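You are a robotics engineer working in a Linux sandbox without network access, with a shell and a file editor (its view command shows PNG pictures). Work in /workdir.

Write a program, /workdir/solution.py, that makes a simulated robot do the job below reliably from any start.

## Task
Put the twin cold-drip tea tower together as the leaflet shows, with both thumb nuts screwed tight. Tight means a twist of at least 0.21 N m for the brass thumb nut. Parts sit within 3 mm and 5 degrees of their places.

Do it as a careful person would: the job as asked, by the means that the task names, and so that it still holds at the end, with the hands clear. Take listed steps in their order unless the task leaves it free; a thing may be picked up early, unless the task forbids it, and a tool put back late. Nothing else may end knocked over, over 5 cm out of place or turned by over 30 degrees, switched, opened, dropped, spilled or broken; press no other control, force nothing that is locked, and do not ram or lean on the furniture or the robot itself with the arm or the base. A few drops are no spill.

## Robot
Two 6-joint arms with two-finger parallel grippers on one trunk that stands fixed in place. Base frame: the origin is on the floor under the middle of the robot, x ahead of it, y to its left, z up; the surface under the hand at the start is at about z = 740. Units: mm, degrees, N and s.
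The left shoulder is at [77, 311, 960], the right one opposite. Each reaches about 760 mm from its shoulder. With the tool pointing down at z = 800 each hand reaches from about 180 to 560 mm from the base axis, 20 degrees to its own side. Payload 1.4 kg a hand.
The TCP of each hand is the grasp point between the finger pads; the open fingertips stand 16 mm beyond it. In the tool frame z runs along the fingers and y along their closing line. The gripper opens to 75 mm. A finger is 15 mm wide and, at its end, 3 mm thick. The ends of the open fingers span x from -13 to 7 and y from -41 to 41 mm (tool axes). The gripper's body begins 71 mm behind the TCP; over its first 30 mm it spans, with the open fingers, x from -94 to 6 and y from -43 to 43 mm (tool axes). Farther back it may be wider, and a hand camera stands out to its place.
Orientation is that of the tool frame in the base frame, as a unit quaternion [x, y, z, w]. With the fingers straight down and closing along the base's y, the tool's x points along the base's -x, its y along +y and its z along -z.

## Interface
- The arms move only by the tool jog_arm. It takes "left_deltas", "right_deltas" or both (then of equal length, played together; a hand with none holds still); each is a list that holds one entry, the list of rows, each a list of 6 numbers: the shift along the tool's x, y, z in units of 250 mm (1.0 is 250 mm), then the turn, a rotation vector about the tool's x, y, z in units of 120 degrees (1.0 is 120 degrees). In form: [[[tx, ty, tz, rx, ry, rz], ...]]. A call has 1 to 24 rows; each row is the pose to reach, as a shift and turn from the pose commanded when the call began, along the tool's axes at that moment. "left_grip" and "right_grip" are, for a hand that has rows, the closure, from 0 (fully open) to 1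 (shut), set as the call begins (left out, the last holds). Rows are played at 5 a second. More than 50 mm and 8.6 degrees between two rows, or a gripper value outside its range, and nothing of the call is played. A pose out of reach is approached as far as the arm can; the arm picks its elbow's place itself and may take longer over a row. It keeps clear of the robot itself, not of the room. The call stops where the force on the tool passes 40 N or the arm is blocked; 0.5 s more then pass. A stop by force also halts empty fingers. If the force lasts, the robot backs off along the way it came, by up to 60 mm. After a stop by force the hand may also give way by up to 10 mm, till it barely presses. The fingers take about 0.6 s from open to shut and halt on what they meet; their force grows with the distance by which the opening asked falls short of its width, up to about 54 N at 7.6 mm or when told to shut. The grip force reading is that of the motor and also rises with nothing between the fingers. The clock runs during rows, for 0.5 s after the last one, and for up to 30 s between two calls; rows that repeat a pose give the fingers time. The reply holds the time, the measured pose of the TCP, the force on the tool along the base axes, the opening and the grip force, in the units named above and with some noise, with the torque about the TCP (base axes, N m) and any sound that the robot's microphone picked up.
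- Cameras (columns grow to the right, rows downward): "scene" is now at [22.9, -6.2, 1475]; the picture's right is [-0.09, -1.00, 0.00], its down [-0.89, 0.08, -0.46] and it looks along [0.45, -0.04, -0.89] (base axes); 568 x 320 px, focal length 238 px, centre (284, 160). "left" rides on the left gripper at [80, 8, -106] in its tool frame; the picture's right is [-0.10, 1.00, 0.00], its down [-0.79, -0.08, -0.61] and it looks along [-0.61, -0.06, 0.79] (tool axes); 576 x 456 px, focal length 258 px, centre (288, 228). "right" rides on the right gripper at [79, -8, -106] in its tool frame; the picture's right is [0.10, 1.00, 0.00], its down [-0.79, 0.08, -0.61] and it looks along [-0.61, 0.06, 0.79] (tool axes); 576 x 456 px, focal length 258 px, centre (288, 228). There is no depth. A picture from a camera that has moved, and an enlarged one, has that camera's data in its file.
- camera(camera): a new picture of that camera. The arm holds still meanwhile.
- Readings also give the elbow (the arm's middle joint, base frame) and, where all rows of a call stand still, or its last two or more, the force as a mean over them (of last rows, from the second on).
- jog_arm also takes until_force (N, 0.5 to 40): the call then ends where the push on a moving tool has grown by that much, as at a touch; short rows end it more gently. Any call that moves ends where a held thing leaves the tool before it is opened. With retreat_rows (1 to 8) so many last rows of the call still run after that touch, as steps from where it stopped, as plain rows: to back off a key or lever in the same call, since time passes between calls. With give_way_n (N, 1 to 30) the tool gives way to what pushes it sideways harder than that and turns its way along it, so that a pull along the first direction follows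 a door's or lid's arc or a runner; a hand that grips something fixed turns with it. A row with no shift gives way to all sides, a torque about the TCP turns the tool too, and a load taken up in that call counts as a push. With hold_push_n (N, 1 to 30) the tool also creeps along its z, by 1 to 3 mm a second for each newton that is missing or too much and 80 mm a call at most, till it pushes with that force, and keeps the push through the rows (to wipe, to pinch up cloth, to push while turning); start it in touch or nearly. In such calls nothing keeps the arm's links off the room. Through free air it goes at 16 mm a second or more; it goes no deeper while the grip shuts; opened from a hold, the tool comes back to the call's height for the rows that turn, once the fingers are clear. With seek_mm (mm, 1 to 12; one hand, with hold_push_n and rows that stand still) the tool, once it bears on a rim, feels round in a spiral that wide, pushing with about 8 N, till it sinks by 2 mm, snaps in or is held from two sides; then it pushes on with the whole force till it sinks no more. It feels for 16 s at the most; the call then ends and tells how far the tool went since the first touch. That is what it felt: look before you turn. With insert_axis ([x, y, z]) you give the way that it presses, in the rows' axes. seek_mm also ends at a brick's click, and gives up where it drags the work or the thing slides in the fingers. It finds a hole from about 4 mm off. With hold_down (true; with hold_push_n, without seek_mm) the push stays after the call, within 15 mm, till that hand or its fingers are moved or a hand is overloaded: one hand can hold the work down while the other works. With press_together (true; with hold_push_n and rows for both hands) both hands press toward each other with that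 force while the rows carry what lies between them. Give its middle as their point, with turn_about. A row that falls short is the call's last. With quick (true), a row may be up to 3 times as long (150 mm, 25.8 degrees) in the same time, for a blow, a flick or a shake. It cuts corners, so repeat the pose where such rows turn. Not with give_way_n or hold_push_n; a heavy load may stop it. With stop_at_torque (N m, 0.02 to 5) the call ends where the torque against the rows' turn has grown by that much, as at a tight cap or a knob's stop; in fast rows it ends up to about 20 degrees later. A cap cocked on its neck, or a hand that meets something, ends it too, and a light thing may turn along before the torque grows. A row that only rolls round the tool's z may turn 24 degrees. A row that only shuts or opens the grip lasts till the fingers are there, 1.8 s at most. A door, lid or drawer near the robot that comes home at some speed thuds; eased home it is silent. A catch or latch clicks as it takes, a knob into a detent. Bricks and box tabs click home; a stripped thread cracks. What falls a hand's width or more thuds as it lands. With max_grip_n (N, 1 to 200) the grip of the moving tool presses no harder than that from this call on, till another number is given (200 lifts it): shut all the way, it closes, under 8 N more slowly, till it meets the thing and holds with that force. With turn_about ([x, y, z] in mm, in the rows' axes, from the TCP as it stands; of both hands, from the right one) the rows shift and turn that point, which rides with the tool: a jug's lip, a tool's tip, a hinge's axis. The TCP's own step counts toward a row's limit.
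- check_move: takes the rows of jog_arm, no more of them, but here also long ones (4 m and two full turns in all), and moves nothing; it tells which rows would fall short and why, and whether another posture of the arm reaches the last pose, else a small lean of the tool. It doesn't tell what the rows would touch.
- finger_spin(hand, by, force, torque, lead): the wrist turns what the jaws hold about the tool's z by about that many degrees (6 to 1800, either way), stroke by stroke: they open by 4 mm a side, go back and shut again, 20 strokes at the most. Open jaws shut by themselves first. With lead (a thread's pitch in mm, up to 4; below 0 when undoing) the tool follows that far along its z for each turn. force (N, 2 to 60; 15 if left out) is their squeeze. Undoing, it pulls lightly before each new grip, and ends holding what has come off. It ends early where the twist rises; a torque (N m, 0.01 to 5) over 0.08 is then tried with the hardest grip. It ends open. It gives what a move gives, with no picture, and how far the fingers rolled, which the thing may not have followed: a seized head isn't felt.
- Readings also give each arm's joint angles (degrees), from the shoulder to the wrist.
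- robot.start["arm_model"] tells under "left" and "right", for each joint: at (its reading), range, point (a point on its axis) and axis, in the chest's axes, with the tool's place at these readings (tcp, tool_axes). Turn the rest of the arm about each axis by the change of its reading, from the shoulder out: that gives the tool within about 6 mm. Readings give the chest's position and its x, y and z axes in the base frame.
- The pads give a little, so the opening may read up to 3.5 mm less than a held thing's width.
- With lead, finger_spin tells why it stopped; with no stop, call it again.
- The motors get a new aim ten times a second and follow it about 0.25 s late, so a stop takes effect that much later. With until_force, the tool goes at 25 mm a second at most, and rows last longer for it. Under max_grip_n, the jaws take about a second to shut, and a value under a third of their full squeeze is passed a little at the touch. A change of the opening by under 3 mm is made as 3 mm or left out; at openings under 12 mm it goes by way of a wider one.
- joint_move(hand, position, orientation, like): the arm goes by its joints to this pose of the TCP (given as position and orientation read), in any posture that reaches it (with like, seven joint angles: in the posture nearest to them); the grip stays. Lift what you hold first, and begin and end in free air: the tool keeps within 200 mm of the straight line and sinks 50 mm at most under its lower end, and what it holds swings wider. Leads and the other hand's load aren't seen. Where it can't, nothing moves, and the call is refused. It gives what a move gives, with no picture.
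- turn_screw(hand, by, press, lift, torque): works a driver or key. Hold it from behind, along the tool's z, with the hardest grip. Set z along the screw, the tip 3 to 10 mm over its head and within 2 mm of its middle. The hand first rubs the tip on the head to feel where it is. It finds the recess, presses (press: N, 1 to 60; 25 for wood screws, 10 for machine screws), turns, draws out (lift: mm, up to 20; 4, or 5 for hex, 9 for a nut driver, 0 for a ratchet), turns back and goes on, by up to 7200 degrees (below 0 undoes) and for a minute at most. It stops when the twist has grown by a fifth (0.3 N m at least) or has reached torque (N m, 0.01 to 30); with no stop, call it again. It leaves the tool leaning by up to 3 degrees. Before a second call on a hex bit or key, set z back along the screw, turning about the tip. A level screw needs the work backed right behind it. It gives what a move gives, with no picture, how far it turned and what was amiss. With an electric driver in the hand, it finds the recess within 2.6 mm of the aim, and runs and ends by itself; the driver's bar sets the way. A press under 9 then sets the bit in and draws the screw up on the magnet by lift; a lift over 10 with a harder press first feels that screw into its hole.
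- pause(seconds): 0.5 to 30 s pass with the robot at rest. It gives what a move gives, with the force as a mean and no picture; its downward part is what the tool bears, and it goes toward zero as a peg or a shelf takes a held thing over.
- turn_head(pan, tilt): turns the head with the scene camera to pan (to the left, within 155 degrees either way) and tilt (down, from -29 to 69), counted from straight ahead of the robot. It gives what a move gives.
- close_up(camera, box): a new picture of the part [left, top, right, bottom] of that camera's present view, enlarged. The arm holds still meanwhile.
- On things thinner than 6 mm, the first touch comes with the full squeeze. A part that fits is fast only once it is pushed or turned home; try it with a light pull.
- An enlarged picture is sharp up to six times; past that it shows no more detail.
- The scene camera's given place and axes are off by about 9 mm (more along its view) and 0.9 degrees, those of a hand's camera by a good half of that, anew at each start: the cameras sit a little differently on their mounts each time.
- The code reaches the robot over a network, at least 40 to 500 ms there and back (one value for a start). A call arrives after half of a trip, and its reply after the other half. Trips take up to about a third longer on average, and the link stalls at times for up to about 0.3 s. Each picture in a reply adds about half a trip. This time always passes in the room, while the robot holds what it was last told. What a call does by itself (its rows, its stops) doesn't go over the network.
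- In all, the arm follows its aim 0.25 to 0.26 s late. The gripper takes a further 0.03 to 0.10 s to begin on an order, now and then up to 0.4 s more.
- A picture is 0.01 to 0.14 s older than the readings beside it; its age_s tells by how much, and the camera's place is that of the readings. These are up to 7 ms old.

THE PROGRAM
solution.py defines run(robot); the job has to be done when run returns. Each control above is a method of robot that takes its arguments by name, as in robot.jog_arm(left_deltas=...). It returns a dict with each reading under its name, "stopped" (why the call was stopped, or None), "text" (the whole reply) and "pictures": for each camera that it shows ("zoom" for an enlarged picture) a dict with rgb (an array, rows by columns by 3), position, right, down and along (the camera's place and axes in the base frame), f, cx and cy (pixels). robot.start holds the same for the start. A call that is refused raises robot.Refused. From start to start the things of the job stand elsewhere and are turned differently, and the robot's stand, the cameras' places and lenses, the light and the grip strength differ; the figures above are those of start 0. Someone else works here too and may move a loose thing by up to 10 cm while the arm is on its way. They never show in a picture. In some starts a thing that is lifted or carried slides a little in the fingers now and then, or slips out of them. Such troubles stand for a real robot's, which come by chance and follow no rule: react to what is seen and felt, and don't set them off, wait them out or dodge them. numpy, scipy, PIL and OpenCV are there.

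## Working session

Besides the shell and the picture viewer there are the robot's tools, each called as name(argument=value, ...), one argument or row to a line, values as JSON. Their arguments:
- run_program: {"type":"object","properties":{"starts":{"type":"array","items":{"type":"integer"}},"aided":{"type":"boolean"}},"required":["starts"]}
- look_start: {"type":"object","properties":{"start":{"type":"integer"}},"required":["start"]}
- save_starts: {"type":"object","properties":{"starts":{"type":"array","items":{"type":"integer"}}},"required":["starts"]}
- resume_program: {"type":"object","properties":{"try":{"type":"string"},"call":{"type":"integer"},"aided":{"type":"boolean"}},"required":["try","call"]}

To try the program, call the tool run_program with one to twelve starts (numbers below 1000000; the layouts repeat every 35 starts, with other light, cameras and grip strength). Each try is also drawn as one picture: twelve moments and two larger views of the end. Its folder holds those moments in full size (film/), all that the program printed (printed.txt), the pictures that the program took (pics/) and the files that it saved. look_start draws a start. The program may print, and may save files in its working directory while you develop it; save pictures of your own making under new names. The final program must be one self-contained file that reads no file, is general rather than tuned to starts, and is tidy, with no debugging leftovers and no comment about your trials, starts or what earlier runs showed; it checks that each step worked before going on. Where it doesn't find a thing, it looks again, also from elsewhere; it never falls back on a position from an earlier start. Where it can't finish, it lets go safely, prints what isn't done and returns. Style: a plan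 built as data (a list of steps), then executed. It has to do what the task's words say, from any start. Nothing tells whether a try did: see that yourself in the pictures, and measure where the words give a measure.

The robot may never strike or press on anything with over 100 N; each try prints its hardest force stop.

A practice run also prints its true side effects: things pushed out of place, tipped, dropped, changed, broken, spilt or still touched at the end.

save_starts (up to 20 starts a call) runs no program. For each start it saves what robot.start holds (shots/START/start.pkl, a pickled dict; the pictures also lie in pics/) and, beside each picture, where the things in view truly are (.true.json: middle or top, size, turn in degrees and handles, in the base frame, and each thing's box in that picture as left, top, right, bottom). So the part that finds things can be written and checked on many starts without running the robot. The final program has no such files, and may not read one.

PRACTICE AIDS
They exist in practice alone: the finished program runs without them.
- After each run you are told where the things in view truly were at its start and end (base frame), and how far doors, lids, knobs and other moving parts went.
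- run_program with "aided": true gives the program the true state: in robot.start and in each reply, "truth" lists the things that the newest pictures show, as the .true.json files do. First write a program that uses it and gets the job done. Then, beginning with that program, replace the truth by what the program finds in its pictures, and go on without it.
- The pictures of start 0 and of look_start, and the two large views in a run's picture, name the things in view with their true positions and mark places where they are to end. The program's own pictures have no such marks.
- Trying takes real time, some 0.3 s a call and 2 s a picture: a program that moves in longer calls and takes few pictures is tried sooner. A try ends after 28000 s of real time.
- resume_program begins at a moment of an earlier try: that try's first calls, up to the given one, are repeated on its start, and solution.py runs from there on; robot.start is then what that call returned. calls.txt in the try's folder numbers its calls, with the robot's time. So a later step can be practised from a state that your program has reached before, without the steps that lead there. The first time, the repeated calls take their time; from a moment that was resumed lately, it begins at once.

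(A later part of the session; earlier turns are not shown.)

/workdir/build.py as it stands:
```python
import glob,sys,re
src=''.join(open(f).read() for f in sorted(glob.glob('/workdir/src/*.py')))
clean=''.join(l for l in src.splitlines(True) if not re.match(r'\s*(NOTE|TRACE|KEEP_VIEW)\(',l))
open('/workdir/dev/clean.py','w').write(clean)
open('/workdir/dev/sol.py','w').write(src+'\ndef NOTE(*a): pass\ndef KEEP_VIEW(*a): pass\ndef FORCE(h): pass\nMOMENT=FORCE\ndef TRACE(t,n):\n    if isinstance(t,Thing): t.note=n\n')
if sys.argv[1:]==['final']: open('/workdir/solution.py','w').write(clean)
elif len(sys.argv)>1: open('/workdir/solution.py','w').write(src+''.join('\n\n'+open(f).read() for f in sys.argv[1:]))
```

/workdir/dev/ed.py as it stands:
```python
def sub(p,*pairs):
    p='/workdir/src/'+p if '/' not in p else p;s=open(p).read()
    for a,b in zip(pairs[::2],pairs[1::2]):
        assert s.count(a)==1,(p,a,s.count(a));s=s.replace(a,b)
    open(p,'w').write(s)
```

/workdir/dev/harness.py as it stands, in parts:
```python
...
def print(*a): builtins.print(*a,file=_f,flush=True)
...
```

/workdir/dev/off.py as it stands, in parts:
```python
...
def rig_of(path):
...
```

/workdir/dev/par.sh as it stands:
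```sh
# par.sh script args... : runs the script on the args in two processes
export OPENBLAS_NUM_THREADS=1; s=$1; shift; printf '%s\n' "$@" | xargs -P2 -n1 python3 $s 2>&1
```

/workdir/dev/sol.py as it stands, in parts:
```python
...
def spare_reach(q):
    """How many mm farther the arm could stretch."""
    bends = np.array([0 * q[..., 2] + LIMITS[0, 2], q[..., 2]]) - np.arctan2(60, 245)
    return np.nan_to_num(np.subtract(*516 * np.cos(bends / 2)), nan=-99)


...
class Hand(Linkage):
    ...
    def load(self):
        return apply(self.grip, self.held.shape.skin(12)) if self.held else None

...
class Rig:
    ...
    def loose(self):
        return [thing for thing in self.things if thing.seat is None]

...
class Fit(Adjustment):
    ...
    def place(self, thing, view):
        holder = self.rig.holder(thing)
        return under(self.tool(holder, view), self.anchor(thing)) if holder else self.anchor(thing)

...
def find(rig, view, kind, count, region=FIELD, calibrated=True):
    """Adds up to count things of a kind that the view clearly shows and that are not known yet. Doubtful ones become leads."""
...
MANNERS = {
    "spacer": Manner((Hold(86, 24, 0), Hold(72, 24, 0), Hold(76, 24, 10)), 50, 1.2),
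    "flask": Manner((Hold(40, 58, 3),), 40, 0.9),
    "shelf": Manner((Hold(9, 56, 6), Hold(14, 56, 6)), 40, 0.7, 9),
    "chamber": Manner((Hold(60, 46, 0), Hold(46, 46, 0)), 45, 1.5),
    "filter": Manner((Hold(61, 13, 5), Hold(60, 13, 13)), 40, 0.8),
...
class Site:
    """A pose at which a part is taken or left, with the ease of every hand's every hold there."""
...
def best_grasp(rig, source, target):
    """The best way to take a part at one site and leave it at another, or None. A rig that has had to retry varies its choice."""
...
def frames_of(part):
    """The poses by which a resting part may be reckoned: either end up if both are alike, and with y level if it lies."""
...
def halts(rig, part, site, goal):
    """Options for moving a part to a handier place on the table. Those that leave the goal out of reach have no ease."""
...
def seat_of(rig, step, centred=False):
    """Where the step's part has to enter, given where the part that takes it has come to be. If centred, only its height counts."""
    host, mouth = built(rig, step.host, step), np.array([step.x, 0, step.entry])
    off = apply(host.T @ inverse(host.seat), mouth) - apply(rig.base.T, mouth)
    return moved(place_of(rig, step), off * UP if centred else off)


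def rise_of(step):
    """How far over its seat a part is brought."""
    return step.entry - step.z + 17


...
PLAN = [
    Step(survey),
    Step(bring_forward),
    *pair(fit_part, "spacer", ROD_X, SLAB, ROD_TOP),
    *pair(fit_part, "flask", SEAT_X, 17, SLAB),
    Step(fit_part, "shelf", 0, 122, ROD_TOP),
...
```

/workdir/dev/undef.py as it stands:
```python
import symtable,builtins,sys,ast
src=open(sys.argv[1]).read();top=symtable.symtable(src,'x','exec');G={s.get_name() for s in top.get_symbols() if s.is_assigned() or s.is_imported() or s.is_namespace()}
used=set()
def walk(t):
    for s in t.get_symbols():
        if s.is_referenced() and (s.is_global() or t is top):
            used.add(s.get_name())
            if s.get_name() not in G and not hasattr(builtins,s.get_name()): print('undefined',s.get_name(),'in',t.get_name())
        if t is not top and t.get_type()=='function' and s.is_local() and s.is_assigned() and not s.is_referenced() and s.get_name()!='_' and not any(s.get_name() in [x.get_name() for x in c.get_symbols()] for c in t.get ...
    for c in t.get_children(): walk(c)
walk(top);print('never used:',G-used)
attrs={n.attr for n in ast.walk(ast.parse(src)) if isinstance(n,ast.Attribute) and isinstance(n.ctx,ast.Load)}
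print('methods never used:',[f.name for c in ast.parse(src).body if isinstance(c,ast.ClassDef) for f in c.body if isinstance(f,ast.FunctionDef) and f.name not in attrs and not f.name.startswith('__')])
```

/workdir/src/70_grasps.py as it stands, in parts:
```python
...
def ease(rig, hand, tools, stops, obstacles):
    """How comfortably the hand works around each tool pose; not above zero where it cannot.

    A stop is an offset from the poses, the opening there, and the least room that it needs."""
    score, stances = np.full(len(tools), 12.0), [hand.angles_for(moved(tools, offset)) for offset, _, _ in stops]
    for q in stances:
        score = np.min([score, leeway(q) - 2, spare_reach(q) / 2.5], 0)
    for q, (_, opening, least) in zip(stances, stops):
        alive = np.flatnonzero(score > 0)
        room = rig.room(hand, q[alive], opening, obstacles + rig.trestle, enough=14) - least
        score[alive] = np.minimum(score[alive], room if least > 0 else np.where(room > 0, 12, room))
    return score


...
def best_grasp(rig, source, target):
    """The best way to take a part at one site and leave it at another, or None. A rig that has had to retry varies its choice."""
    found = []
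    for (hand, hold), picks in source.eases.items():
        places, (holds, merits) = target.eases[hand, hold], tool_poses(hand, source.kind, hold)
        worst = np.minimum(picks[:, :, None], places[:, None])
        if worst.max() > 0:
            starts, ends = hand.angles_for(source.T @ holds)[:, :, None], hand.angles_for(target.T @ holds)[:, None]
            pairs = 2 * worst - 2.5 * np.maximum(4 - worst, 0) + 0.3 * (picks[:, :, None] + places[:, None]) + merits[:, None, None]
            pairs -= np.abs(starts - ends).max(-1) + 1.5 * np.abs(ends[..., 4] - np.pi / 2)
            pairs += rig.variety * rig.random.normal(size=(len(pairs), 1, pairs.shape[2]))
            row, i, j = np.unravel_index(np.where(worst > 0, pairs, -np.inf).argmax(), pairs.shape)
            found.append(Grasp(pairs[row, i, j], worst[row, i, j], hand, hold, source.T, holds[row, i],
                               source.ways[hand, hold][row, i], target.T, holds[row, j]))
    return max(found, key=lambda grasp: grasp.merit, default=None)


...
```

```bash
cd /workdir && export OPENBLAS_NUM_THREADS=1 && python3 - <<'E'
import sys;sys.path[:0]=['dev']
from ed import sub
sub('70_grasps.py','2 * worst - 2.5 * np.maximum(4 - worst, 0)','2 * worst - 3 * np.maximum(5 - worst, 0)')
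E
python3 build.py && (ALL=1 bash dev/par.sh dev/t_plan.py runs/028_start116 runs/037_start291 runs/035_start256 runs/029_start125 runs/035_start265 runs/037_start300 runs/030_start166 runs/032_start166 runs/034_start236 runs/037_start306 > /tmp/after.txt 2>&1; cat /tmp/after.txt)
```

```text
037_start291 11 [468 -15] 93 TA:R60/12>(320,100) sp:l60/5 sp:l60/5 fl:r0/12 fl:r40/12 sh:l-36@90/5 ch:r50/12 ch:r50/12 fi:l40/12 fi:r40/12 sp:l60/5 sp:l40/5 sh:l48@0/6 nu:l80/11 nu:l70/9 S:r49/122 S:l49/136 ta:r40/12 ta:r60/12 li:r50/5 li:r50/5 ne:l70/9 ne:l70/9 22s
028_start116 11 [464 -10] 93 TA:R60/12>(320,100) sp:l60/5 sp:l60/5 fl:r0/12 fl:r40/12 sh:l-36@90/5 ch:r50/12 ch:r50/12 fi:l40/12 fi:r40/12 sp:l60/5 sp:l40/5 sh:l48@0/6 nu:l80/11 nu:l70/9 S:r49/122 S:l49/129 ta:r40/12 ta:r60/11 li:r50/5 li:r50/5 ne:l70/9 ne:l70/9 24s
035_start256 11 [469 -11] 93 TA:R60/12>(345,-100) sp:l60/5 sp:l60/5 fl:r0/12 fl:r60/8 sh:l-40@90/5 ch:r50/12 ch:r50/12 fi:l40/12 fi:r40/12 sp:l60/5 sp:l40/5 sh:l52@0/6 nu:l80/11 nu:l70/9 S:r49/122 S:l49/129 ta:r40/12 ta:r60/11 li:r50/5 li:r50/5 ne:l70/9 ne:l70/9 25s
029_start125 20 [494 -37] 162 sp:r60/5 sp:l60/5 fl:r40/12 fl:r60/8 sh:r48@80/3 ch:r50/12 ch~:r90/5 fi:r40/12 fi:r30/12 sp:l80/5 sp:l40/5 sh:l52@0/9 nu:l80/11 nu:l80/11 S:r50/79 S:r49/129 ta:r50/12 ta:r40/12 li:r50/5 li:r50/5 ne:l80/9 ne:l70/9 27s
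037_start300 20 [490 -33] 163 sp:r60/5 sp:l60/5 fl:r40/12 fl:r60/8 sh:r48@80/3 ch:r50/12 ch~:r90/6 fi:r40/12 fi:r30/12 sp:l80/5 sp:l40/5 sh:l52@0/9 nu:l80/11 nu:l80/11 S:r49/79 S:l49/129 ta:r50/12 ta:r40/12 li:r50/5 li:r50/5 ne:l70/9 ne:l70/9 24s
035_start265 20 [490 -36] 162 sp:r60/5 sp:l60/5 fl:r40/12 fl:r60/8 SH:L52@0/8>(270,-175) sh:l56@130/5 ch:r50/12 ch~:r90/5 fi:r40/12 fi:r30/12 sp:l80/5 sp:l40/5 sh:l52@0/10 nu:l80/11 nu:l80/11 S:r50/79 S:r50/129 ta:r50/12 ta:r40/12 li:r50/5 li:r50/5 ne:l80/9 ne:l70/9 30s
030_start166 26 [460 -13] 100 sp:l60/5 sp:l60/5 fl:r-30/12 FL:R-10/12>(345,-400) fl:r40/12 sh:l48@60/4 ch:l60/12 ch:r50/12 fi:r30/12 fi:r40/12 sp:r60/5 sp:l30/5 BLOCKER LI:L40/12>(420,475) SH:R56@130/4>(295,-100) sh:l52@0/8 nu:l70/9 nu:l80/11 S:r50/122 S:l50/136 ta:l50/12 ta~:r90/12 li:r50/5 li:l50/5 ne:l80/10 ne:l70/9 29s
032_start166 26 [460 -13] 100 sp:l60/5 sp:l60/5 fl:r-30/12 FL:R-10/12>(345,-400) fl:r40/12 SH:R36@30/7>(320,-325) sh:l56@130/6 ch:l60/12 ch:r50/12 fi:r30/12 fi:r40/12 sp:r60/5 sp:l30/5 BLOCKER LI:L40/12>(445,475) SH:R56@130/5>(295,-100) sh:l52@0/8 nu:l80/11 nu:l80/11 S:r49/122 S:l50/136 ta:l50/12 ta~:r90/12 li:r50/5 li:l50/5 ne:l70/9 ne:l70/9 30s
034_start236 26 [456 -15] 101 sp:l60/5 sp:l60/5 fl:r-30/12 FL:R-10/12>(345,-400) fl:r40/12 SH:R12@60/6>(295,-325) sh:l56@130/6 ch:l60/12 ch:r50/12 fi:r30/12 fi:r40/12 sp:r60/5 sp:l30/5 DRAG:l59 sh:l44@0/8 nu:l80/11 nu:l80/11 S:r49/122 S:l50/136 ta:l50/12 ta~:r90/12 li:l50/5 li:r50/5 ne:l80/10 ne:l70/9 54s
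037_start306 26 [456 -19] 100 sp:l60/5 sp:l60/5 fl:r-30/12 FL:R-10/12>(345,-400) fl:r40/12 sh:l48@60/4 ch:l60/12 ch:r50/12 fi:r30/12 fi:r40/12 sp:r60/5 sp:l30/5 DRAG:l60 SH:L0@90/5>(370,475) sh:l52@0/8 nu:l80/11 nu:l80/11 S:r49/122 S:l49/136 ta:l50/12 ta~:r80/12 li:l50/5 li:r50/5 ne:l80/10 ne:l70/9 52s
```

```bash
cd /workdir && awk '/^STEP 10/,/^STEP 11/' runs/037_start301/out.txt | grep -v "locate\|flipped\|head \|doubt" | cut -c1-200 | head -90
```

```text
STEP 10 fit part: filter at 45 mm along, 139 mm up
  #390 grasp right 2.59 2.64 [197.12 -81.9 738.64] [61 13 5] 60.00 [2.17 -3.75 63.5] [344.22 15.53 879.29]
  #393 confirm fi:0.93/123 | fi:0.86/23
  #393 confirmed [0.61 -1.42 0.18 -0.03 -0.27 -0]
fit part: filter at 45 mm along, 139 mm up: the right arm fell short
fit part: filter at 45 mm along, 139 mm up: no free way for the right arm
  #407 tower 2 0.85 657 [-0.08 -0.09 0 0 0 -0.03]
  #407 grasp right 9.91 4.58 [197.73 -83.32 738.83] [61 13 5] 30.00 [1.25 -2.17 65.33] [344.22 15.53 879.29]
  #411 confirm fi:0.65/162 | fi:0.88/23
  #411 confirmed [-0.6 0.77 0.05 0.29 -0.01 -0]
fit part: filter at 45 mm along, 139 mm up: the right arm fell short
  #424 tower 2 0.85 657 [-0.08 -0.1 0 0 0 -0.03]
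  #424 grasp right 14.79 3.25 [197.13 -82.55 738.88] [60 13 13] 60.00 [5.63 -9.75 66.5] [344.22 15.53 879.29]
  #428 confirm fi:0.93/124 | fi:0.90/29
  #428 confirmed [0.33 -0.55 0.23 -0.15 0.04 0]
fit part: filter at 45 mm along, 139 mm up: the right arm fell short
  #442 tower 2 0.85 657 [0 -0.12 0 0 0 -0.08]
  #442 grasp right 11.50 4.34 [197.46 -83.11 739.11] [60 13 13] 30.00 [3.25 -5.63 71.26] [344.22 15.53 879.29]
  #446 confirm fi:0.65/162 | fi:0.84/22
  #446 confirmed [-0.96 -0.59 -0.03 -0.46 0.83 0]
  #450 at grasp [-1.25 -0.62 -1.21 -0.03 -0.06 0.17]
  #451 shut [-1.17 -1.14 -1.19 0.09 -0.03 0.31] 11.40
  #453 tower 2 0.82 531 [0.14 -0 0 0 0 -0.14]
fit part: filter at 45 mm along, 139 mm up: no free way for the right arm
  #461 put down [1.61 -0.34 0.69 0.12 -0.37 -0.07]
  #474 tower 2 0.85 657 [-0.09 -0.07 0 0 0 -0.02]
  #474 grasp right 34.16 11.78 [296.64 -424.91 738.6] [60 13 13] 40.00 [0 8.36 69.96] [344.22 15.53 879.29]
  #477 confirm fi:0.90/197 | fi:0.84/50
  #477 confirmed [-0.93 3.18 0.43 0.35 0.15 -0]
  #481 at grasp [-0.34 -0.4 -0.63 -0.31 -0.01 0.26]
  #482 shut [0.35 -0.86 -0.09 -0.13 -0.05 0.02] 11.60
  #484 tower 2 0.84 634 [0.06 -0.13 0 0 0 -0.04]
  #487 sight fi:0.90/149 TW:0.89/172 ch:0.88/166 | fi:0.88/93 TW:0.92/599 ch:0.80/173
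  #495 sight fi:0.89/155 TW:0.91/197 ch:0.89/185 | fi:0.84/91 TW:0.91/608 ch:0.79/179
  #495 hover 1.57 5.98 [-0.84 -1.32 52.98 0.04 -0.02 0.01]
  #503 sight fi:0.89/156 TW:0.92/197 ch:0.87/186 | fi:0.83/81 TW:0.92/617 ch:0.80/177
  #503 hover 0.38 4.22 [-0.25 -0.29 51.22 0.06 0.16 0.09]
  #504 lower 40 44.50 height 41.14 [-1.52 -0.56 41.14 0.13 0.24 -0.03] [-0.1 -0.4 0.1]
  #506 sight fi:0.90/99 TW:0.93/182 ch:0.88/227 | fi:0.83/34 TW:0.92/614 ch:0.82/176
  #506 entered? [1.23 41.37] 47
  #506 home? 2.65 41.37
  #507 lower 26.37 35.37 height 25.71 [0.44 1.54 25.71 -0.03 0.19 0.08] [0.6 -0.3 -0.2]
  #508 lower 0 3.50 height 1.40 [0.37 1.8 1.4 -0.04 0.19 0.08] [-0.5 -0.6 1]
  #510 sight fi:0.96/28 TW:0.94/237 ch:0.91/242 | fi:0.00/0 TW:0.91/509 ch:0.86/111
  #510 home? 1.16 1.44
  #515 seated TW:0.91/546 fi:0.91/69 | TW:0.90/674 fi:0.90/36
  #515 seated 2.08 -0.29 [-0.19 1.99 0.1 -0.06 -0.47 0]
CK done 10 [#515 t1073 real1369 cpu151 249MB]
STEP 11 fit part: spacer at -112 mm along, 134 mm up
```

```bash
cd /workdir && export OPENBLAS_NUM_THREADS=1 && cat > dev/t_opt.py <<'E'
from off import *
rig=rig_of(sys.argv[1]);step=PLAN[int(sys.argv[2])]
seat=seat_of(rig,step);rise=rise_of(step)
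def pitch(T): return np.degrees(np.arctan2(np.hypot(*T[:2,2]),-T[2,2]))*np.sign(-T[2,0])
parts=[t for t in rig.loose() if t.kind==step.kind]
def sh(g): return '%s %d@%d ease %.1f merit %.1f -> %s'%(g.hand.name,pitch(g.place),g.place[0,3],g.ease,g.merit,g.target[:2,3])
for p in parts:
  for T in frames_of(p):
    site=Site(rig,p,T,MANNERS[p.kind].lift);goal=Site(rig,p,seat,rise,False);g=best_grasp(rig,site,goal)
    print(p.T[:3,3],'direct',g and sh(g))
    for o in halts(rig,p,site,goal):
        if o.ease>0: print('   halt merit %.1f ease %.1f'%(o.merit,o.ease),sh(o.grasp),'|',sh(best_grasp(rig,Site(rig,p,o.grasp.target,40),goal)))
E
cd dev; for r in 037_start300 037_start306; do ck=$(grep "CK done 5" ../runs/$r/out.txt | sed 's/.*\[#\([0-9]*\).*/\1/'); python3 t_opt.py ../runs/$r/ck_$(printf %04d $ck).pkl 6; done
```

```text
[308.2  212.95 752.35] direct right 48@-75 ease 3.6 merit -6.8 -> [490.6  -33.67]
   halt merit -19.4 ease 2.5 right 52@4 ease 8.1 merit 16.7 -> [ 395. -150.] | right 48@-75 ease 2.5 merit -13.4 -> [490.6  -33.67]
   halt merit -19.5 ease 2.5 left 52@4 ease 8.0 merit 17.0 -> [ 345. -225.] | right 48@-75 ease 2.5 merit -13.5 -> [490.6  -33.67]
   halt merit -19.7 ease 2.5 right 48@-4 ease 7.8 merit 16.5 -> [ 370. -225.] | right 48@-75 ease 2.5 merit -13.7 -> [490.6  -33.67]
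   halt merit -19.4 ease 2.5 left 52@4 ease 8.0 merit 16.6 -> [ 345. -150.] | right 48@-75 ease 2.5 merit -13.4 -> [490.6  -33.67]
   halt merit -9.7 ease 5.2 left 52@4 ease 8.0 merit 16.8 -> [ 270. -175.] | left 56@125 ease 5.2 merit -3.7 -> [490.6  -33.67]
   halt merit -19.6 ease 2.5 right 52@-4 ease 8.1 merit 16.0 -> [ 420. -250.] | right 48@-75 ease 2.5 merit -13.6 -> [490.6  -33.67]
   halt merit -19.8 ease 2.5 right 52@-4 ease 8.1 merit 16.4 -> [ 320. -225.] | right 48@-75 ease 2.5 merit -13.8 -> [490.6  -33.67]
   halt merit -19.5 ease 2.5 right 52@-4 ease 8.1 merit 17.5 -> [ 445. -200.] | right 48@-75 ease 2.5 merit -13.5 -> [490.6  -33.67]
[398.63 215.54 751.71] direct right 48@-60 ease 0.5 merit -24.3 -> [490.6  -33.67]
   halt merit -19.4 ease 2.5 left 52@4 ease 8.0 merit 15.5 -> [ 395. -150.] | right 48@-75 ease 2.5 merit -13.4 -> [490.6  -33.67]
   halt merit -19.5 ease 2.5 left 52@4 ease 8.0 merit 16.9 -> [ 345. -225.] | right 48@-75 ease 2.5 merit -13.5 -> [490.6  -33.67]
   halt merit -19.7 ease 2.5 right 40@-3 ease 6.9 merit 13.8 -> [ 370. -225.] | right 48@-75 ease 2.5 merit -13.7 -> [490.6  -33.67]
   halt merit -19.4 ease 2.5 left 52@4 ease 8.0 merit 16.4 -> [ 345. -150.] | right 48@-75 ease 2.5 merit -13.4 -> [490.6  -33.67]
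   halt merit -15.2 ease 4.5 left 52@4 ease 8.0 merit 16.6 -> [ 270. -175.] | right -40@93 ease 4.5 merit -9.2 -> [490.6  -33.67]
   halt merit -19.6 ease 2.5 right 40@-3 ease 6.9 merit 13.8 -> [ 420. -250.] | right 48@-75 ease 2.5 merit -13.6 -> [490.6  -33.67]
   halt merit -19.8 ease 2.5 left 52@4 ease 8.1 merit 16.3 -> [ 320. -225.] | right 48@-75 ease 2.5 merit -13.8 -> [490.6  -33.67]
   halt merit -19.5 ease 2.5 right 40@-3 ease 6.9 merit 14.3 -> [ 445. -200.] | right 48@-75 ease 2.5 merit -13.5 -> [490.6  -33.67]
[308.67 208.57 752.36] direct left 48@-60 ease 3.6 merit -5.1 -> [456.07 -19.34]
   halt merit -20.9 ease 1.9 left 0@0 ease 9.0 merit 19.6 -> [370. 475.] | left 48@-60 ease 1.9 merit -14.9 -> [456.07 -19.34]
   halt merit -9.2 ease 5.6 right 48@-75 ease 7.5 merit 4.8 -> [ 295. -325.] | left 56@125 ease 5.6 merit -3.2 -> [456.07 -19.34]
   halt merit -20.8 ease 1.9 left 0@0 ease 9.0 merit 19.5 -> [445. 475.] | left 48@-60 ease 1.9 merit -14.8 -> [456.07 -19.34]
   halt merit -10.0 ease 5.6 left 0@0 ease 9.0 merit 19.6 -> [345. 475.] | left 56@125 ease 5.6 merit -4.0 -> [456.07 -19.34]
   halt merit -9.7 ease 5.6 left 8@0 ease 8.2 merit 17.5 -> [520. 475.] | left 56@125 ease 5.6 merit -3.7 -> [456.07 -19.34]
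[221.1  205.24 744.97] direct None
```

```bash
cd /workdir && python3 - <<'E'
import pickle,numpy as np
L=pickle.load(open('runs/037_start301/log.pkl','rb'))
for n in list(range(390,400))+list(range(411,416))+list(range(428,433))+list(range(451,456)):
    name,kw,r=L[n]
    if name!='close_up': print(n,name,r.get('stopped'),r.get('right_position'),r.get('right_joint angles'),r.get('right_contact_force'),'|',r['text'][:r['text'].find('t:')][:260].replace('\n',' '))
E
```

```text
391 jog_arm None [190.5, -84.3, 877.4] [30.1, -2.7, 0.0, 143.2, 35.9, 30.4, -88.7] [-0.5, 0.7, 2.3] | 
394 jog_arm None [190.8, -83.8, 843.4] [30.2, 3.9, 0.0, 146.8, 25.6, 30.4, -88.6] [-1.0, 0.5, 1.1] | 
395 jog_arm None [190.9, -85.4, 837.5] [29.4, 5.1, 0.0, 148.0, 23.4, 29.7, -89.3] [-0.2, -0.1, 1.1] | 
396 joint_move None [191.0, -85.6, 837.7] [29.3, 5.0, 0.0, 148.0, 23.5, 29.7, -89.4] [0.1, -0.2, 0.0] | 
397 jog_arm None [209.7, -427.6, 994.3] [-23.4, -45.7, 0.0, 136.4, 52.8, 100.2, -40.6] [-1.1, 2.0, -6.5] | 
398 jog_arm None [24.0, -496.5, 1015.8] [-100.1, -10.3, 0.0, 105.1, 80.1, 90.1, -0.5] [2.7, 4.9, -4.8] | 
412 jog_arm None [189.4, -83.1, 845.2] [30.7, 2.7, 0.0, 147.3, 26.0, 60.4, 91.9] [-0.3, -0.5, -0.1] | 
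413 jog_arm None [188.0, -82.5, 835.1] [30.8, 4.9, 0.0, 148.7, 22.2, 59.9, 92.1] [0.1, 0.2, 0.8] | 
414 joint_move None [187.7, -82.8, 835.2] [30.8, 4.9, 0.0, 148.7, 22.3, 59.9, 92.1] [0.0, -0.5, 0.2] | 
415 jog_arm None [24.8, -497.2, 1015.8] [-100.2, -10.3, 0.0, 105.1, 79.9, 89.7, -0.4] [2.1, 5.0, -5.1] | 
429 jog_arm None [192.6, -91.7, 842.1] [28.2, 4.5, 0.0, 146.3, 28.9, 30.5, -92.5] [0.1, -0.3, 0.3] | 
430 jog_arm None [190.5, -94.8, 831.3] [27.8, 6.3, 0.0, 147.9, 25.9, 30.7, -92.9] [0.1, -1.1, 0.1] | 
431 joint_move None [190.5, -95.1, 831.2] [27.8, 6.3, 0.0, 147.9, 26.0, 30.8, -93.0] [2.2, 0.2, -1.0] | 
432 jog_arm None [181.0, -434.8, 961.9] [-49.4, -17.8, 0.0, 122.7, 68.8, 80.7, -31.6] [-4.1, 3.3, -5.4] | 
451 jog_arm None [190.2, -88.6, 811.4] [29.4, 11.3, 0.0, 149.1, 17.7, 60.4, 90.5] [-1.1, 1.4, 0.8] | 
452 jog_arm None [189.4, -89.1, 848.2] [29.4, 2.9, 0.0, 146.0, 29.8, 60.4, 90.4] [-0.1, 0.1, -1.7] | 
454 jog_arm None [189.5, -89.0, 848.2] [29.4, 2.9, 0.0, 146.0, 29.7, 60.4, 90.4] [-0.9, 0.2, -2.1] | 
455 jog_arm None [273.7, -440.2, 839.7] [-60.0, 13.2, 0.0, 135.4, 36.7, 62.3, 73.8] [0.6, 3.3, 2.6] | 
```

```bash
cd /workdir && python3 - <<'E'
import pickle,numpy as np
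L=pickle.load(open('runs/037_start301/log.pkl','rb'))
for n in (395,413,430,398,399,400):
    name,kw,r=L[n]
    t=r['text'];print(n,name,[l[:400] for l in t.split('\n') if not l.startswith(('left_','right_','chest','head','t:'))])
E
grep -h "fell short\|no free way\|out of the" runs/03[3-7]*/out.txt | sed 's/.*: //' | sort | uniq -c; grep -c "fell short\|no free way" runs/03[3-7]*/out.txt | grep -v ":0"; awk '/^STEP 13/,/^STEP 14/' runs/037_start306/out.txt | grep -v "locate\|flipped\|head \|doubt" | cut -c1-200 | head -30
```

```text
395 jog_arm ["right hand out of reach, approached as far as the arm can: row 5 (row 5: the arm would meet the robot's body; short by 3.0 mm and 0.0 degrees)", "right joints allow a turn about the tool's z of: [200.0, 0.0]"]
413 jog_arm ["right hand out of reach, approached as far as the arm can: row 7 (row 7: the arm would meet the robot's body; short by 4.0 mm and 0.0 degrees)", "right joints allow a turn about the tool's z of: [0.0, -130.0]"]
430 jog_arm ["right hand out of reach, approached as far as the arm can: row 8 (row 8: the arm would meet the robot's body; short by 3.0 mm and 1.0 degrees)", "right joints allow a turn about the tool's z of: [200.0, 0.0]"]
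398 jog_arm ["right joints allow a turn about the tool's z of: [130.0, -130.0]"]
399 close_up ['2.99 times; it has an f, cx and cy of its own']
400 close_up ['2.99 times; it has an f, cx and cy of its own']
      1     raise Trouble(f"a straight move is out of the {hand.name} arm's reach")
      4 a move is out of the left arm's reach
      1 a move is out of the right arm's reach
      1 a straight move is out of the left arm's reach
     12 a straight move is out of the right arm's reach
      2 no free way for the right arm
     36 the left arm fell short
      4 the right arm fell short
runs/033_start177/out.txt:12
runs/033_start179/out.txt:12
runs/033_start188/out.txt:11
runs/034_start179/out.txt:1
runs/037_start301/out.txt:5
runs/037_start306/out.txt:1
STEP 13 fit part: shelf at 0 mm along, 234 mm up
  #526 grasp left -11.92 3.47 [221.1 205.24 744.97] [14 56 6] 36.00 [-83.53 0 18.85] [345 475 740]
  #529 confirm sh:0.00/6 | sh:0.85/124
  #529 confirmed [-2.02 3.47 6.7 0.31 1.41 -0.16]
fit part: shelf at 0 mm along, 234 mm up: the left arm fell short
  #541 tower 2 0.82 720 [-0.42 -0.64 0 0 0 0.09]
  #541 drag left [3.3 -44.88 -0.17] 32 43 392 11.00 0.12 13.98
  #541 drag left [3.3 -44.88 -0.17] 46 41 392 11.00 0.13 15.19
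  #541 drag left [3.3 -44.88 -0.17] 60 37 392 11.00 0.25 18.86
  #541 drag left [-3.3 44.88 0.17] 32 40 392 11.00 0.29 16.12
  #541 drag left [-3.3 44.88 0.17] 46 40 392 11.00 0.24 18.24
  #541 drag left [-3.3 44.88 0.17] 60 40 392 11.00 0.27 21.45
  #541 drag right [3.3 -44.88 -0.17] 32 18 392 9.73 0.29 13.81
  #541 drag right [3.3 -44.88 -0.17] 46 14 392 9.15 0.18 13.97
  #541 drag right [3.3 -44.88 -0.17] 60 13 392 9.15 0.18 18.07
  #541 drag right [-3.3 44.88 0.17] 32 0 392 -101.00 0.00 -101.06
  #541 drag right [-3.3 44.88 0.17] 46 0 392 -101.00 0.00 -93.64
  #541 drag right [-3.3 44.88 0.17] 60 0 392 -101.00 0.00 -93.21
  #544 confirm sh:0.95/135 | sh:0.91/114
  #544 confirmed [0.59 -0.59 0.73 -0.9 0.22 -0.24]
  #547 at grasp [-1.02 1.64 1.24 -0.08 -0.18 -0.09]
  #552 confirm sh:0.95/220 | sh:0.93/123
  #552 confirmed [4.71 2.09 0.02 0.04 0.09 5.88]
  #552 grasp left 16.00 6.56 [252.48 204.17 752.39] [14 56 6] 48.00 [4.46 -0 18.01] [455.51 -19.04 974]
  #556 confirm sh:0.96/141 | sh:0.92/104
  #556 confirmed [-0.13 -0.42 0.07 0.05 0.03 0.04]
  #560 at grasp [-0.23 -1.05 -1.51 -0.2 -0.03 -0.16]
  #561 shut [0.54 -1.73 -0.75 -0.05 -0.05 -0.22] 55.20
  #563 tower 2 0.82 626 [-0.31 -0.71 0 0 0 0.15]
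  #567 sight sh:0.95/177 TW:0.86/593 | sh:0.86/142 TW:0.00/0
```

```bash
cd /workdir && export OPENBLAS_NUM_THREADS=1 && python3 - <<'E'
import sys;sys.path[:0]=['dev']
from ed import sub
sub('70_grasps.py','spare_reach(q) / 2.5','spare_reach(q) / 3.5')
E
python3 build.py && (ALL=1 bash dev/par.sh dev/t_plan.py runs/028_start116 runs/037_start291 runs/035_start256 runs/029_start125 runs/035_start265 runs/037_start300 runs/030_start166 runs/032_start166 runs/034_start236 runs/037_start306 > /tmp/after.txt 2>&1; cat /tmp/after.txt)
```

```text
037_start291 11 [468 -15] 93 TA:R60/12>(320,100) sp:l60/5 sp:l60/5 fl:r0/11 fl:r40/12 sh:l-36@90/5 ch:r50/12 ch:r50/12 fi:l40/12 fi:r40/12 sp:l60/5 sp:l40/5 sh:l48@0/6 nu:l80/11 nu:l70/9 S:r49/122 S:l49/136 ta:r50/12 ta:r60/9 li:r50/5 li:r50/5 ne:l70/9 ne:l70/9 23s
028_start116 11 [464 -10] 93 TA:R60/12>(320,100) sp:l60/5 sp:l60/5 fl:r0/11 fl:r40/12 sh:l-36@90/5 ch:r50/12 ch:r50/12 fi:l40/12 fi:r40/12 sp:l60/5 sp:l40/5 sh:l48@0/6 nu:l80/11 nu:l70/9 S:r49/122 S:l49/129 ta:r50/12 ta:r60/8 li:r50/5 li:r50/5 ne:l70/9 ne:l70/9 23s
035_start256 11 [469 -11] 93 TA:R60/12>(345,-100) sp:l60/5 sp:l60/5 fl:r60/12 fl:r60/8 sh:l-40@90/5 ch:r50/12 ch:r50/12 fi:l40/12 fi:r40/12 sp:l60/5 sp:l40/5 sh:l52@0/6 nu:l80/11 nu:l70/9 S:r49/122 S:l49/129 ta:r50/12 ta:r60/8 li:r50/5 li:r50/5 ne:l70/9 ne:l70/9 23s
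029_start125 20 [494 -37] 162 sp:r60/5 sp:l60/5 fl:r40/12 fl:r60/8 sh:r48@60/3 ch:r50/12 ch~:r90/5 fi:r40/12 fi:r30/12 sp:l80/5 sp:l40/5 sh:l52@0/9 nu:l80/11 nu:l80/11 S:r50/79 S:r49/129 ta:r50/12 ta:r40/12 li:r50/5 li:r50/5 ne:l80/9 ne:l70/9 24s
035_start265 20 [490 -36] 162 sp:r60/5 sp:l60/5 fl:r40/12 fl:r60/8 SH:L52@0/8>(270,-175) sh:l56@130/5 ch:r50/12 ch~:r90/5 fi:r40/12 fi:r30/12 sp:l80/5 sp:l40/5 sh:l52@0/10 nu:l80/11 nu:l80/11 S:r50/79 S:r50/129 ta:r50/12 ta:r40/12 li:r50/5 li:r50/5 ne:l80/9 ne:l70/9 28s
037_start300 20 [490 -33] 163 sp:r60/5 sp:l60/5 fl:r40/12 fl:r60/8 SH:L52@0/8>(270,-175) sh:l56@130/5 ch:r50/12 ch~:r90/6 fi:r40/12 fi:r30/12 sp:l80/5 sp:l40/5 sh:l52@0/9 nu:l80/11 nu:l80/11 S:r49/79 S:l49/129 ta:r50/12 ta:r40/12 li:r50/5 li:r50/5 ne:l80/9 ne:l70/9 27s
030_start166 26 [460 -13] 100 sp:l60/5 sp:l60/5 fl:r-30/12 FL:R-10/12>(345,-400) fl:r40/12 sh:l48@60/4 ch:l60/12 ch:r50/12 fi:r30/12 fi:r40/12 sp:l60/5 sp:l40/5 BLOCKER LI:L40/12>(420,475) SH:R56@130/4>(295,-100) sh:l52@0/8 nu:l70/9 nu:l80/11 S:r50/122 S:l50/136 ta:r40/12 ta~:r90/12 li:r50/5 li:l50/5 ne:l80/10 ne:l70/9 31s
032_start166 26 [460 -13] 100 sp:l60/5 sp:l60/5 fl:r-30/12 FL:R-10/12>(345,-400) fl:r40/12 SH:R36@30/7>(320,-325) sh:l56@130/6 ch:l60/12 ch:r50/12 fi:r30/12 fi:r40/12 sp:l60/5 sp:l40/5 BLOCKER LI:L40/12>(445,475) SH:R56@130/5>(295,-100) sh:l52@0/8 nu:l80/11 nu:l80/11 S:r49/122 S:l50/136 ta:r40/12 ta~:r90/12 li:r50/5 li:l50/5 ne:l70/9 ne:l70/9 32s
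037_start306 26 [456 -19] 100 sp:l60/5 sp:l60/5 fl:r-30/12 FL:R-10/12>(345,-400) fl:r40/12 sh:l48@60/4 ch:r50/12 ch:l60/10 fi:r30/12 fi:r40/12 sp:l60/5 sp:l40/5 DRAG:l60 SH:L0@90/5>(370,475) sh:l52@0/8 nu:l80/11 nu:l80/11 S:r49/122 S:l49/136 ta:r40/12 ta~:r90/12 li:l50/5 li:r50/5 ne:l80/10 ne:l70/9 52s
034_start236 26 [456 -15] 101 sp:l60/5 sp:l60/5 fl:r-30/12 FL:R-10/12>(345,-400) fl:r40/12 SH:R48@90/7>(295,-325) sh:l56@130/6 ch:r50/12 ch:l60/11 fi:r30/12 fi:r40/12 sp:l60/5 sp:l40/5 DRAG:l59 sh:l44@0/8 nu:l80/11 nu:l80/11 S:r49/122 S:l50/136 ta:r40/12 ta~:r90/12 li:l50/5 li:r50/5 ne:l80/10 ne:l70/9 55s
```

```bash
cd /workdir && awk '/^STEP 22/,0' runs/037_start284/out.txt | grep -v "locate\|flipped\|head \|doubt\|pull" | cut -c1-200 | head -70; python3 dev/final.py runs/037_start284 runs/037_start314
```

```text
STEP 22 fit part: needle at -45 mm along, 253 mm up
  #965 grasp left 22.37 9.37 [511.22 301.07 743] [90.5 18 6] 70.00 [-3.99 -3.99 92.55] [468.46 70.04 994.75]
  #969 confirm ne:0.95/53 | ne:0.93/36
  #969 confirmed [-0.54 -0.63 0.49 0.01 0.01 -0]
  #974 at grasp [-0.18 0.75 0 0.26 -0.15 -0.06]
  #975 shut [-0.91 0.25 0.27 0.26 -0.28 -0.19] 16.40
  #980 tower 2 0.78 894 [0.25 -1 0 0 0 -0.21]
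  #983 sight ne:0.74/132 TW:0.94/30 li:0.00/9 | ne:0.57/43 TW:0.80/387 li:0.91/89
  #989 sight ne:0.73/132 TW:0.87/45 li:0.84/39 | ne:0.64/43 TW:0.80/394 li:0.90/92
  #989 hover 1.31 5.56 [-0.98 0.86 82.56 0.3 -0.2 0.28]
  #995 sight ne:0.67/132 TW:0.88/51 li:0.89/48 | ne:0.65/42 TW:0.80/399 li:0.90/92
  #995 hover 0.69 4.47 [-0.69 0.09 81.47 0.2 -0.01 0.01]
  #996 lower 70 74.50 height 71.64 [-0.63 0.03 71.64 0.28 -0.14 0.21] [1.8 0.4 1.4]
  #998 sight ne:0.69/126 TW:0.82/62 li:0.87/79 | ne:0.67/42 TW:0.80/401 li:0.89/93
  #998 entered? [0.78 72.03] 77
  #998 home? 1.77 72.03
  #999 lower 57.03 66.03 height 58.68 [-0.19 -0.58 58.68 0.35 -0.23 0.33] [1.5 -1.3 1.2]
  #1000 lower 0 3.50 height 2.99 [-0.03 -0.38 2.99 0.5 -0.16 0.23] [1.4 -0.9 0.9]
  #1002 sight TW:0.74/332 li:0.60/62 | TW:0.80/552 li:0.90/36
  #1002 home? 1.29 3.28
  #1003 lower 0 3.50 height 1.46 [0.37 -0.09 1.46 0.4 -0.19 0.25] [2.4 -2.3 1.6]
  #1005 sight TW:0.73/345 li:0.57/63 | TW:0.79/589 li:0.83/37
  #1005 home? 1.45 1.18
  #1008 sight TW:0.72/354 li:0.66/63 | TW:0.79/590 li:0.69/37
  #1008 home? 2.09 0.24
  #1011 sight TW:0.72/351 li:0.65/63 | TW:0.80/605 li:0.73/37
  #1016 seated TW:0.84/123 ne:0.95/70 | TW:0.80/817 ne:0.87/47
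  #1016 seated 2.55 0.30 [-2.01 -1.12 2.08 -0.07 -0.36 -0]
  #1018 seated TW:0.84/123 ne:0.95/70 | TW:0.80/815 ne:0.87/47 | TW:0.73/518 ne:0.66/37
  #1018 seated 2.50 0.21 [-1.93 -1.26 1.99 -0.11 -0.35 -0]
  #1020 seated TW:0.84/123 ne:0.94/70 | TW:0.80/815 ne:0.87/47 | TW:0.73/518 ne:0.66/37 | TW:0.79/418 ne:0.84/74
  #1020 seated 2.51 0.11 [-1.92 -1.38 1.89 -0.19 -0.33 -0]
fit part: needle at -45 mm along, 253 mm up: the needle is not seated
  #1030 tower 2 0.74 1086 [0.38 -1.3 0 0 0 -0.08]
  #1034 seated TW:0.81/815 ne:0.89/47 | TW:0.76/620 ne:0.94/87
  #1034 seated 2.65 0.19 [-2.17 -1 1.97 -0.19 -0.41 -0]
  #1037 seated TW:0.81/815 ne:0.89/47 | TW:0.76/621 ne:0.94/87 | TW:0.82/557 ne:0.88/79
  #1037 seated 2.52 0.08 [-2.21 -0.62 1.85 -0.03 -0.29 -0]
  #1039 seated TW:0.81/815 ne:0.90/47 | TW:0.76/619 ne:0.94/87 | TW:0.82/554 ne:0.87/79 | TW:0.80/527 ne:0.93/68
  #1039 seated 2.42 0.09 [-2.15 -0.41 1.87 0.2 -0.23 0]
  #1039 grasp left 28.71 11.50 [469.19 72.11 994.87] [90.5 18 6] 90.00 [-1.55 -5.8 90.5] [468.49 71.81 994.78]
  #1042 confirm ne:0.89/61 | ne:0.93/34
  #1042 confirmed [-1.46 -0.38 0.03 -0.66 0.76 0.19]
  #1046 at grasp [1.07 1.03 -0.05 -0.13 0.11 0.09]
  #1047 shut [1.57 1.2 -0.12 -0.38 0.17 -0.01] 16.60
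  #1049 sight TW:0.59/366 li:0.69/62 | TW:0.76/555 li:0.70/37
  #1049 home? 4.39 0.52
  #1052 sight TW:0.63/355 li:0.71/64 | TW:0.79/557 li:0.88/35
  #1052 home? 2.69 0.63
  #1055 sight TW:0.64/358 li:0.67/64 | TW:0.79/550 li:0.87/35
  #1055 home? 2.51 0.74
  #1058 sight TW:0.62/358 li:0.68/64 | TW:0.79/549 li:0.87/35
  #1058 home? 2.45 0.63
  #1061 sight TW:0.62/356 li:0.66/64 | TW:0.79/549 li:0.87/34
  #1066 seated TW:0.82/64 ne:0.92/46 | TW:0.79/765 ne:0.92/23
  #1066 seated 2.13 0.00 [-1.63 0.83 1.76 -0.61 -0.02 -0]
CK done 22 [#1066 t2526 real3681 cpu418 601MB]
STEP 23 fit part: needle at 45 mm along, 253 mm up
  #1066 grasp left 22.26 9.40 [517.46 241.39 743] [90.5 18 6] 70.00 [-4.88 -2.82 92.55] [446.36 -15.73 994.49]
  #1069 confirm ne:0.95/51 | ne:0.96/35
  #1069 confirmed [-0.98 -1.07 0.4 0.06 0.14 -0]
  #1073 at grasp [-0.55 1.29 -1.73 -0.26 0.13 0.31]
  #1074 shut [-2.16 1.01 -0.16 -0.37 0.07 -0.04] 16.40
  #1081 tower 2 0.77 924 [-0.22 -0.98 0 0 0 -0.13]
  #1084 sight ne:0.74/135 TW:0.00/0 li:0.18/12 | ne:0.73/45 TW:0.78/388 li:0.91/88
  #1092 sight ne:0.73/133 TW:0.00/0 li:0.91/34 | ne:0.74/46 TW:0.77/358 li:0.90/90
  #1092 hover 0.55 5.34 [0.11 0.54 82.34 -0.11 -0.07 -0.02]
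  #1093 lower 70 74.50 height 70.01 [-0.37 -0.13 70.01 -0.12 -0.13 0.07] [1.8 -1.6 0.8]
  #1095 sight ne:0.72/130 TW:0.00/4 li:0.94/78 | ne:0.68/44 TW:0.75/336 li:0.90/87
  #1095 entered? [3.72 70.14] 77
037_start284 base moved 0 | sp 1.0/0 1.0/0 1.0/0 1.0/0 | fl 1.7/0 2.4/0 | sh 0.0/0 1.4/0 | ch 0.8/0 0.6/0 | fi 0.8/0 0.8/0 | nu - - | ta - 0.8/1/t2 | li 0.6/0 - | ne 1.5/0 -
037_start314 base moved 0 | sp 0.9/0 0.9/0 0.9/0 1.9/0 | fl 2.0/0 1.1/0 | sh 0.0/0 1.4/0 | ch 1.0/0 1.7/0 | fi 2.0/0 1.1/0 | nu - - | ta 2.5/0 - | li - 1.4/1 | ne - 2.5/0
```

```bash
cd /workdir && grep "tank\|lid\|needle" runs/037_start284/truth.txt | tail -32; awk '/^STEP 18/,/^STEP 22/' runs/037_start284/out.txt | grep "seated [0-9]\|home?\|STEP"; tail -22 runs/037_start284/out.txt | grep -v "locate\|flipped\|head \|doubt\|pull" | cut -c1-200
```

```text
#912 walnut lid [470.0, 69.0, 1061.0] -48.0 0
#917 walnut lid [469.0, 69.0, 1060.0] -48.0 0
#975 drip needle [511.0, 302.0, 791.0] -84.0 1
#976 drip needle [511.0, 302.0, 805.0] -84.0 1
#977 drip needle [511.0, 302.0, 835.0] -84.0 1
#978 drip needle [513.0, 303.0, 867.0] -84.0 1
#979 drip needle [517.0, 304.0, 902.0] -84.0 1
#981 drip needle [468.0, 74.0, 1137.0] -75.0 0
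#984 drip needle [471.0, 72.0, 1118.0] -75.0 1
#985 drip needle [470.0, 72.0, 1122.0] -75.0 0
#986 drip needle [470.0, 72.0, 1121.0] -75.0 1
#987 drip needle [470.0, 71.0, 1123.0] -75.0 1
#990 drip needle [468.0, 71.0, 1123.0] -75.0 1
#991 drip needle [470.0, 71.0, 1124.0] -75.0 1
#992 drip needle [469.0, 71.0, 1122.0] -75.0 1
#996 walnut lid [469.0, 70.0, 1060.0] -48.0 0
#996 drip needle [468.0, 71.0, 1112.0] -75.0 1
#999 drip needle [470.0, 70.0, 1099.0] -75.0 1
#1000 drip needle [470.0, 70.0, 1043.0] -75.0 1
#1003 drip needle [469.0, 70.0, 1041.0] -75.0 1
#1006 walnut lid [470.0, 72.0, 1060.0] -48.0 0
#1006 drip needle [470.0, 73.0, 1041.0] -75.0 1
#1012 drip needle [470.0, 73.0, 1040.0] -74.0 1
#1013 drip needle [471.0, 73.0, 1040.0] -75.0 0
#1047 walnut lid [471.0, 73.0, 1061.0] -48.0 1
#1047 drip needle [471.0, 73.0, 1041.0] -75.0 2
#1050 walnut lid [472.0, 72.0, 1060.0] -47.0 0
#1050 drip needle [473.0, 71.0, 1041.0] -74.0 1
#1053 walnut lid [472.0, 71.0, 1060.0] -48.0 0
#1063 drip needle [473.0, 71.0, 1040.0] -74.0 0
#1103 blue water tank [449.0, -17.0, 1012.0] -14.0 1
#1106 blue water tank [449.0, -17.0, 1013.0] -14.0 2
STEP 18 fit part: tank at -45 mm along, 226 mm up
  #841 home? 0.91 12.64
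  #844 home? 0.48 1.17
  #849 seated 0.74 0.66 [-0.14 -0.44 2 0.34 -0.11 0]
STEP 19 fit part: tank at 45 mm along, 226 mm up
  #872 home? 1.04 12.10
  #875 home? 0.79 1.62
  #880 seated 0.44 -0.04 [-0.2 -0.5 1.33 -0.21 -0.1 0]
STEP 20 fit part: lid at -45 mm along, 311 mm up
  #904 home? 1.84 2.72
  #907 home? 1.05 2.93
  #910 home? 0.94 3.13
  #915 home? 0.98 1.01
  #920 seated 1.15 0.53 [0.64 -0.95 1.75 0.15 -0.17 -0]
STEP 21 fit part: lid at 45 mm along, 311 mm up
  #948 home? 1.46 2.17
  #951 home? 1.52 1.94
  #954 home? 2.52 1.35
  #957 home? 2.70 1.16
  #965 seated 1.43 0.11 [-1.4 0.29 1.49 0.01 -0.02 0]
STEP 22 fit part: needle at -45 mm along, 253 mm up
  #1102 home? 2.60 -0.69
  #1105 sight TW:0.69/322 li:0.71/62 | TW:0.77/533 li:0.82/41
  #1105 home? 1.78 -1.44
  #1108 sight TW:0.61/319 li:0.71/61 | TW:0.78/537 li:0.84/40
  #1113 seated TW:0.72/34 ne:0.95/72 | TW:0.70/864 ne:0.92/33
  #1113 seated 2.38 -1.33 [-0.11 3.22 1.29 1.08 -0.53 0]
CK done 23 [#1113 t2617 real3802 cpu434 601MB]
FINISHED
END [#1116 t2627 real3807 cpu434 601MB]
```

```bash
cd /workdir && export OPENBLAS_NUM_THREADS=1 && cp -r src old/src_j && python3 build.py && python3 dev/undef.py dev/clean.py | head -5; python3 build.py dev/harness.py && tail -30 solution.py; df -h /workdir | tail -1; du -sh runs
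```

```text
unused angles in steps
unused frames in points
unused local in clearance
unused marks in rows_along
unused shape in resting_poses
    views=list(dict.fromkeys(s.view for s in fit.tried))
    NOTE(name,' | '.join(' '.join('%s:%.2f/%d'%(s.kind[:2],s.quality,s.count) for s in fit.tried if s.view is v) for v in views))
    os.makedirs('v',exist_ok=True)
    pickle.dump([packed(fit.rig,v,fit.pose(fit.camera(v)),[(t.kind,fit.pose(fit.place(t,v)) if t in fit.anchors else t.T,t in fit.anchors) for t in fit.rig.things]) for v in views],open('v/%04d_%s.pkl'%(SPY[0].n,name),'wb'))
    viz.sheet([viz.overlay(fit,[s for s in fit.tried if s.view is v],1) for v in views[(name=='calibration'):]],'v/%04d_%s.jpg'%(SPY[0].n,name),1800)
_spot=Fit.spot
def spot(self,view,thing,**k):
    s=_spot(self,view,thing,**k);s.kind=thing.kind;self.__dict__.setdefault('tried',[]).append(s);return s
Fit.spot=spot
_st=Fit.spot_tower
def spot_tower(self,view,*a,**k):
    s=_st(self,view,*a,**k);s.kind='TW';self.__dict__.setdefault('tried',[]).append(s);return s
Fit.spot_tower=spot_tower
_gather=gather
def gather(rig,view,*a,**k):
    _gather(rig,view,*a,**k);KEEP_VIEW(rig,view,'search' if view.hand else 'map')
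def run(robot):
    rig,extra=begin(robot);spy=rig.robot
    try:
        for k in range(extra.get('step',0),LAST):
            print('STEP',k,PLAN[k])
            if not carry_out(rig,PLAN[k]):
                print('GAVE UP');free_hands(rig,PLAN[k]);break
            checkpoint(rig,'done %d'%k,step=k+1)
        else: print('FINISHED')
        for h in rig.hands: rig.travel(h,PARKED)
        KEEP_VIEW(rig,rig.look(None,tower_corners(rig),10),'end')
    except Exception: print(traceback.format_exc())
    finally: spy.save();print('END',spy.stamp())
LAST=len(PLAN);BUDGET=6500
/dev/vda        252G   15G   67G  19% /
14G	runs
```

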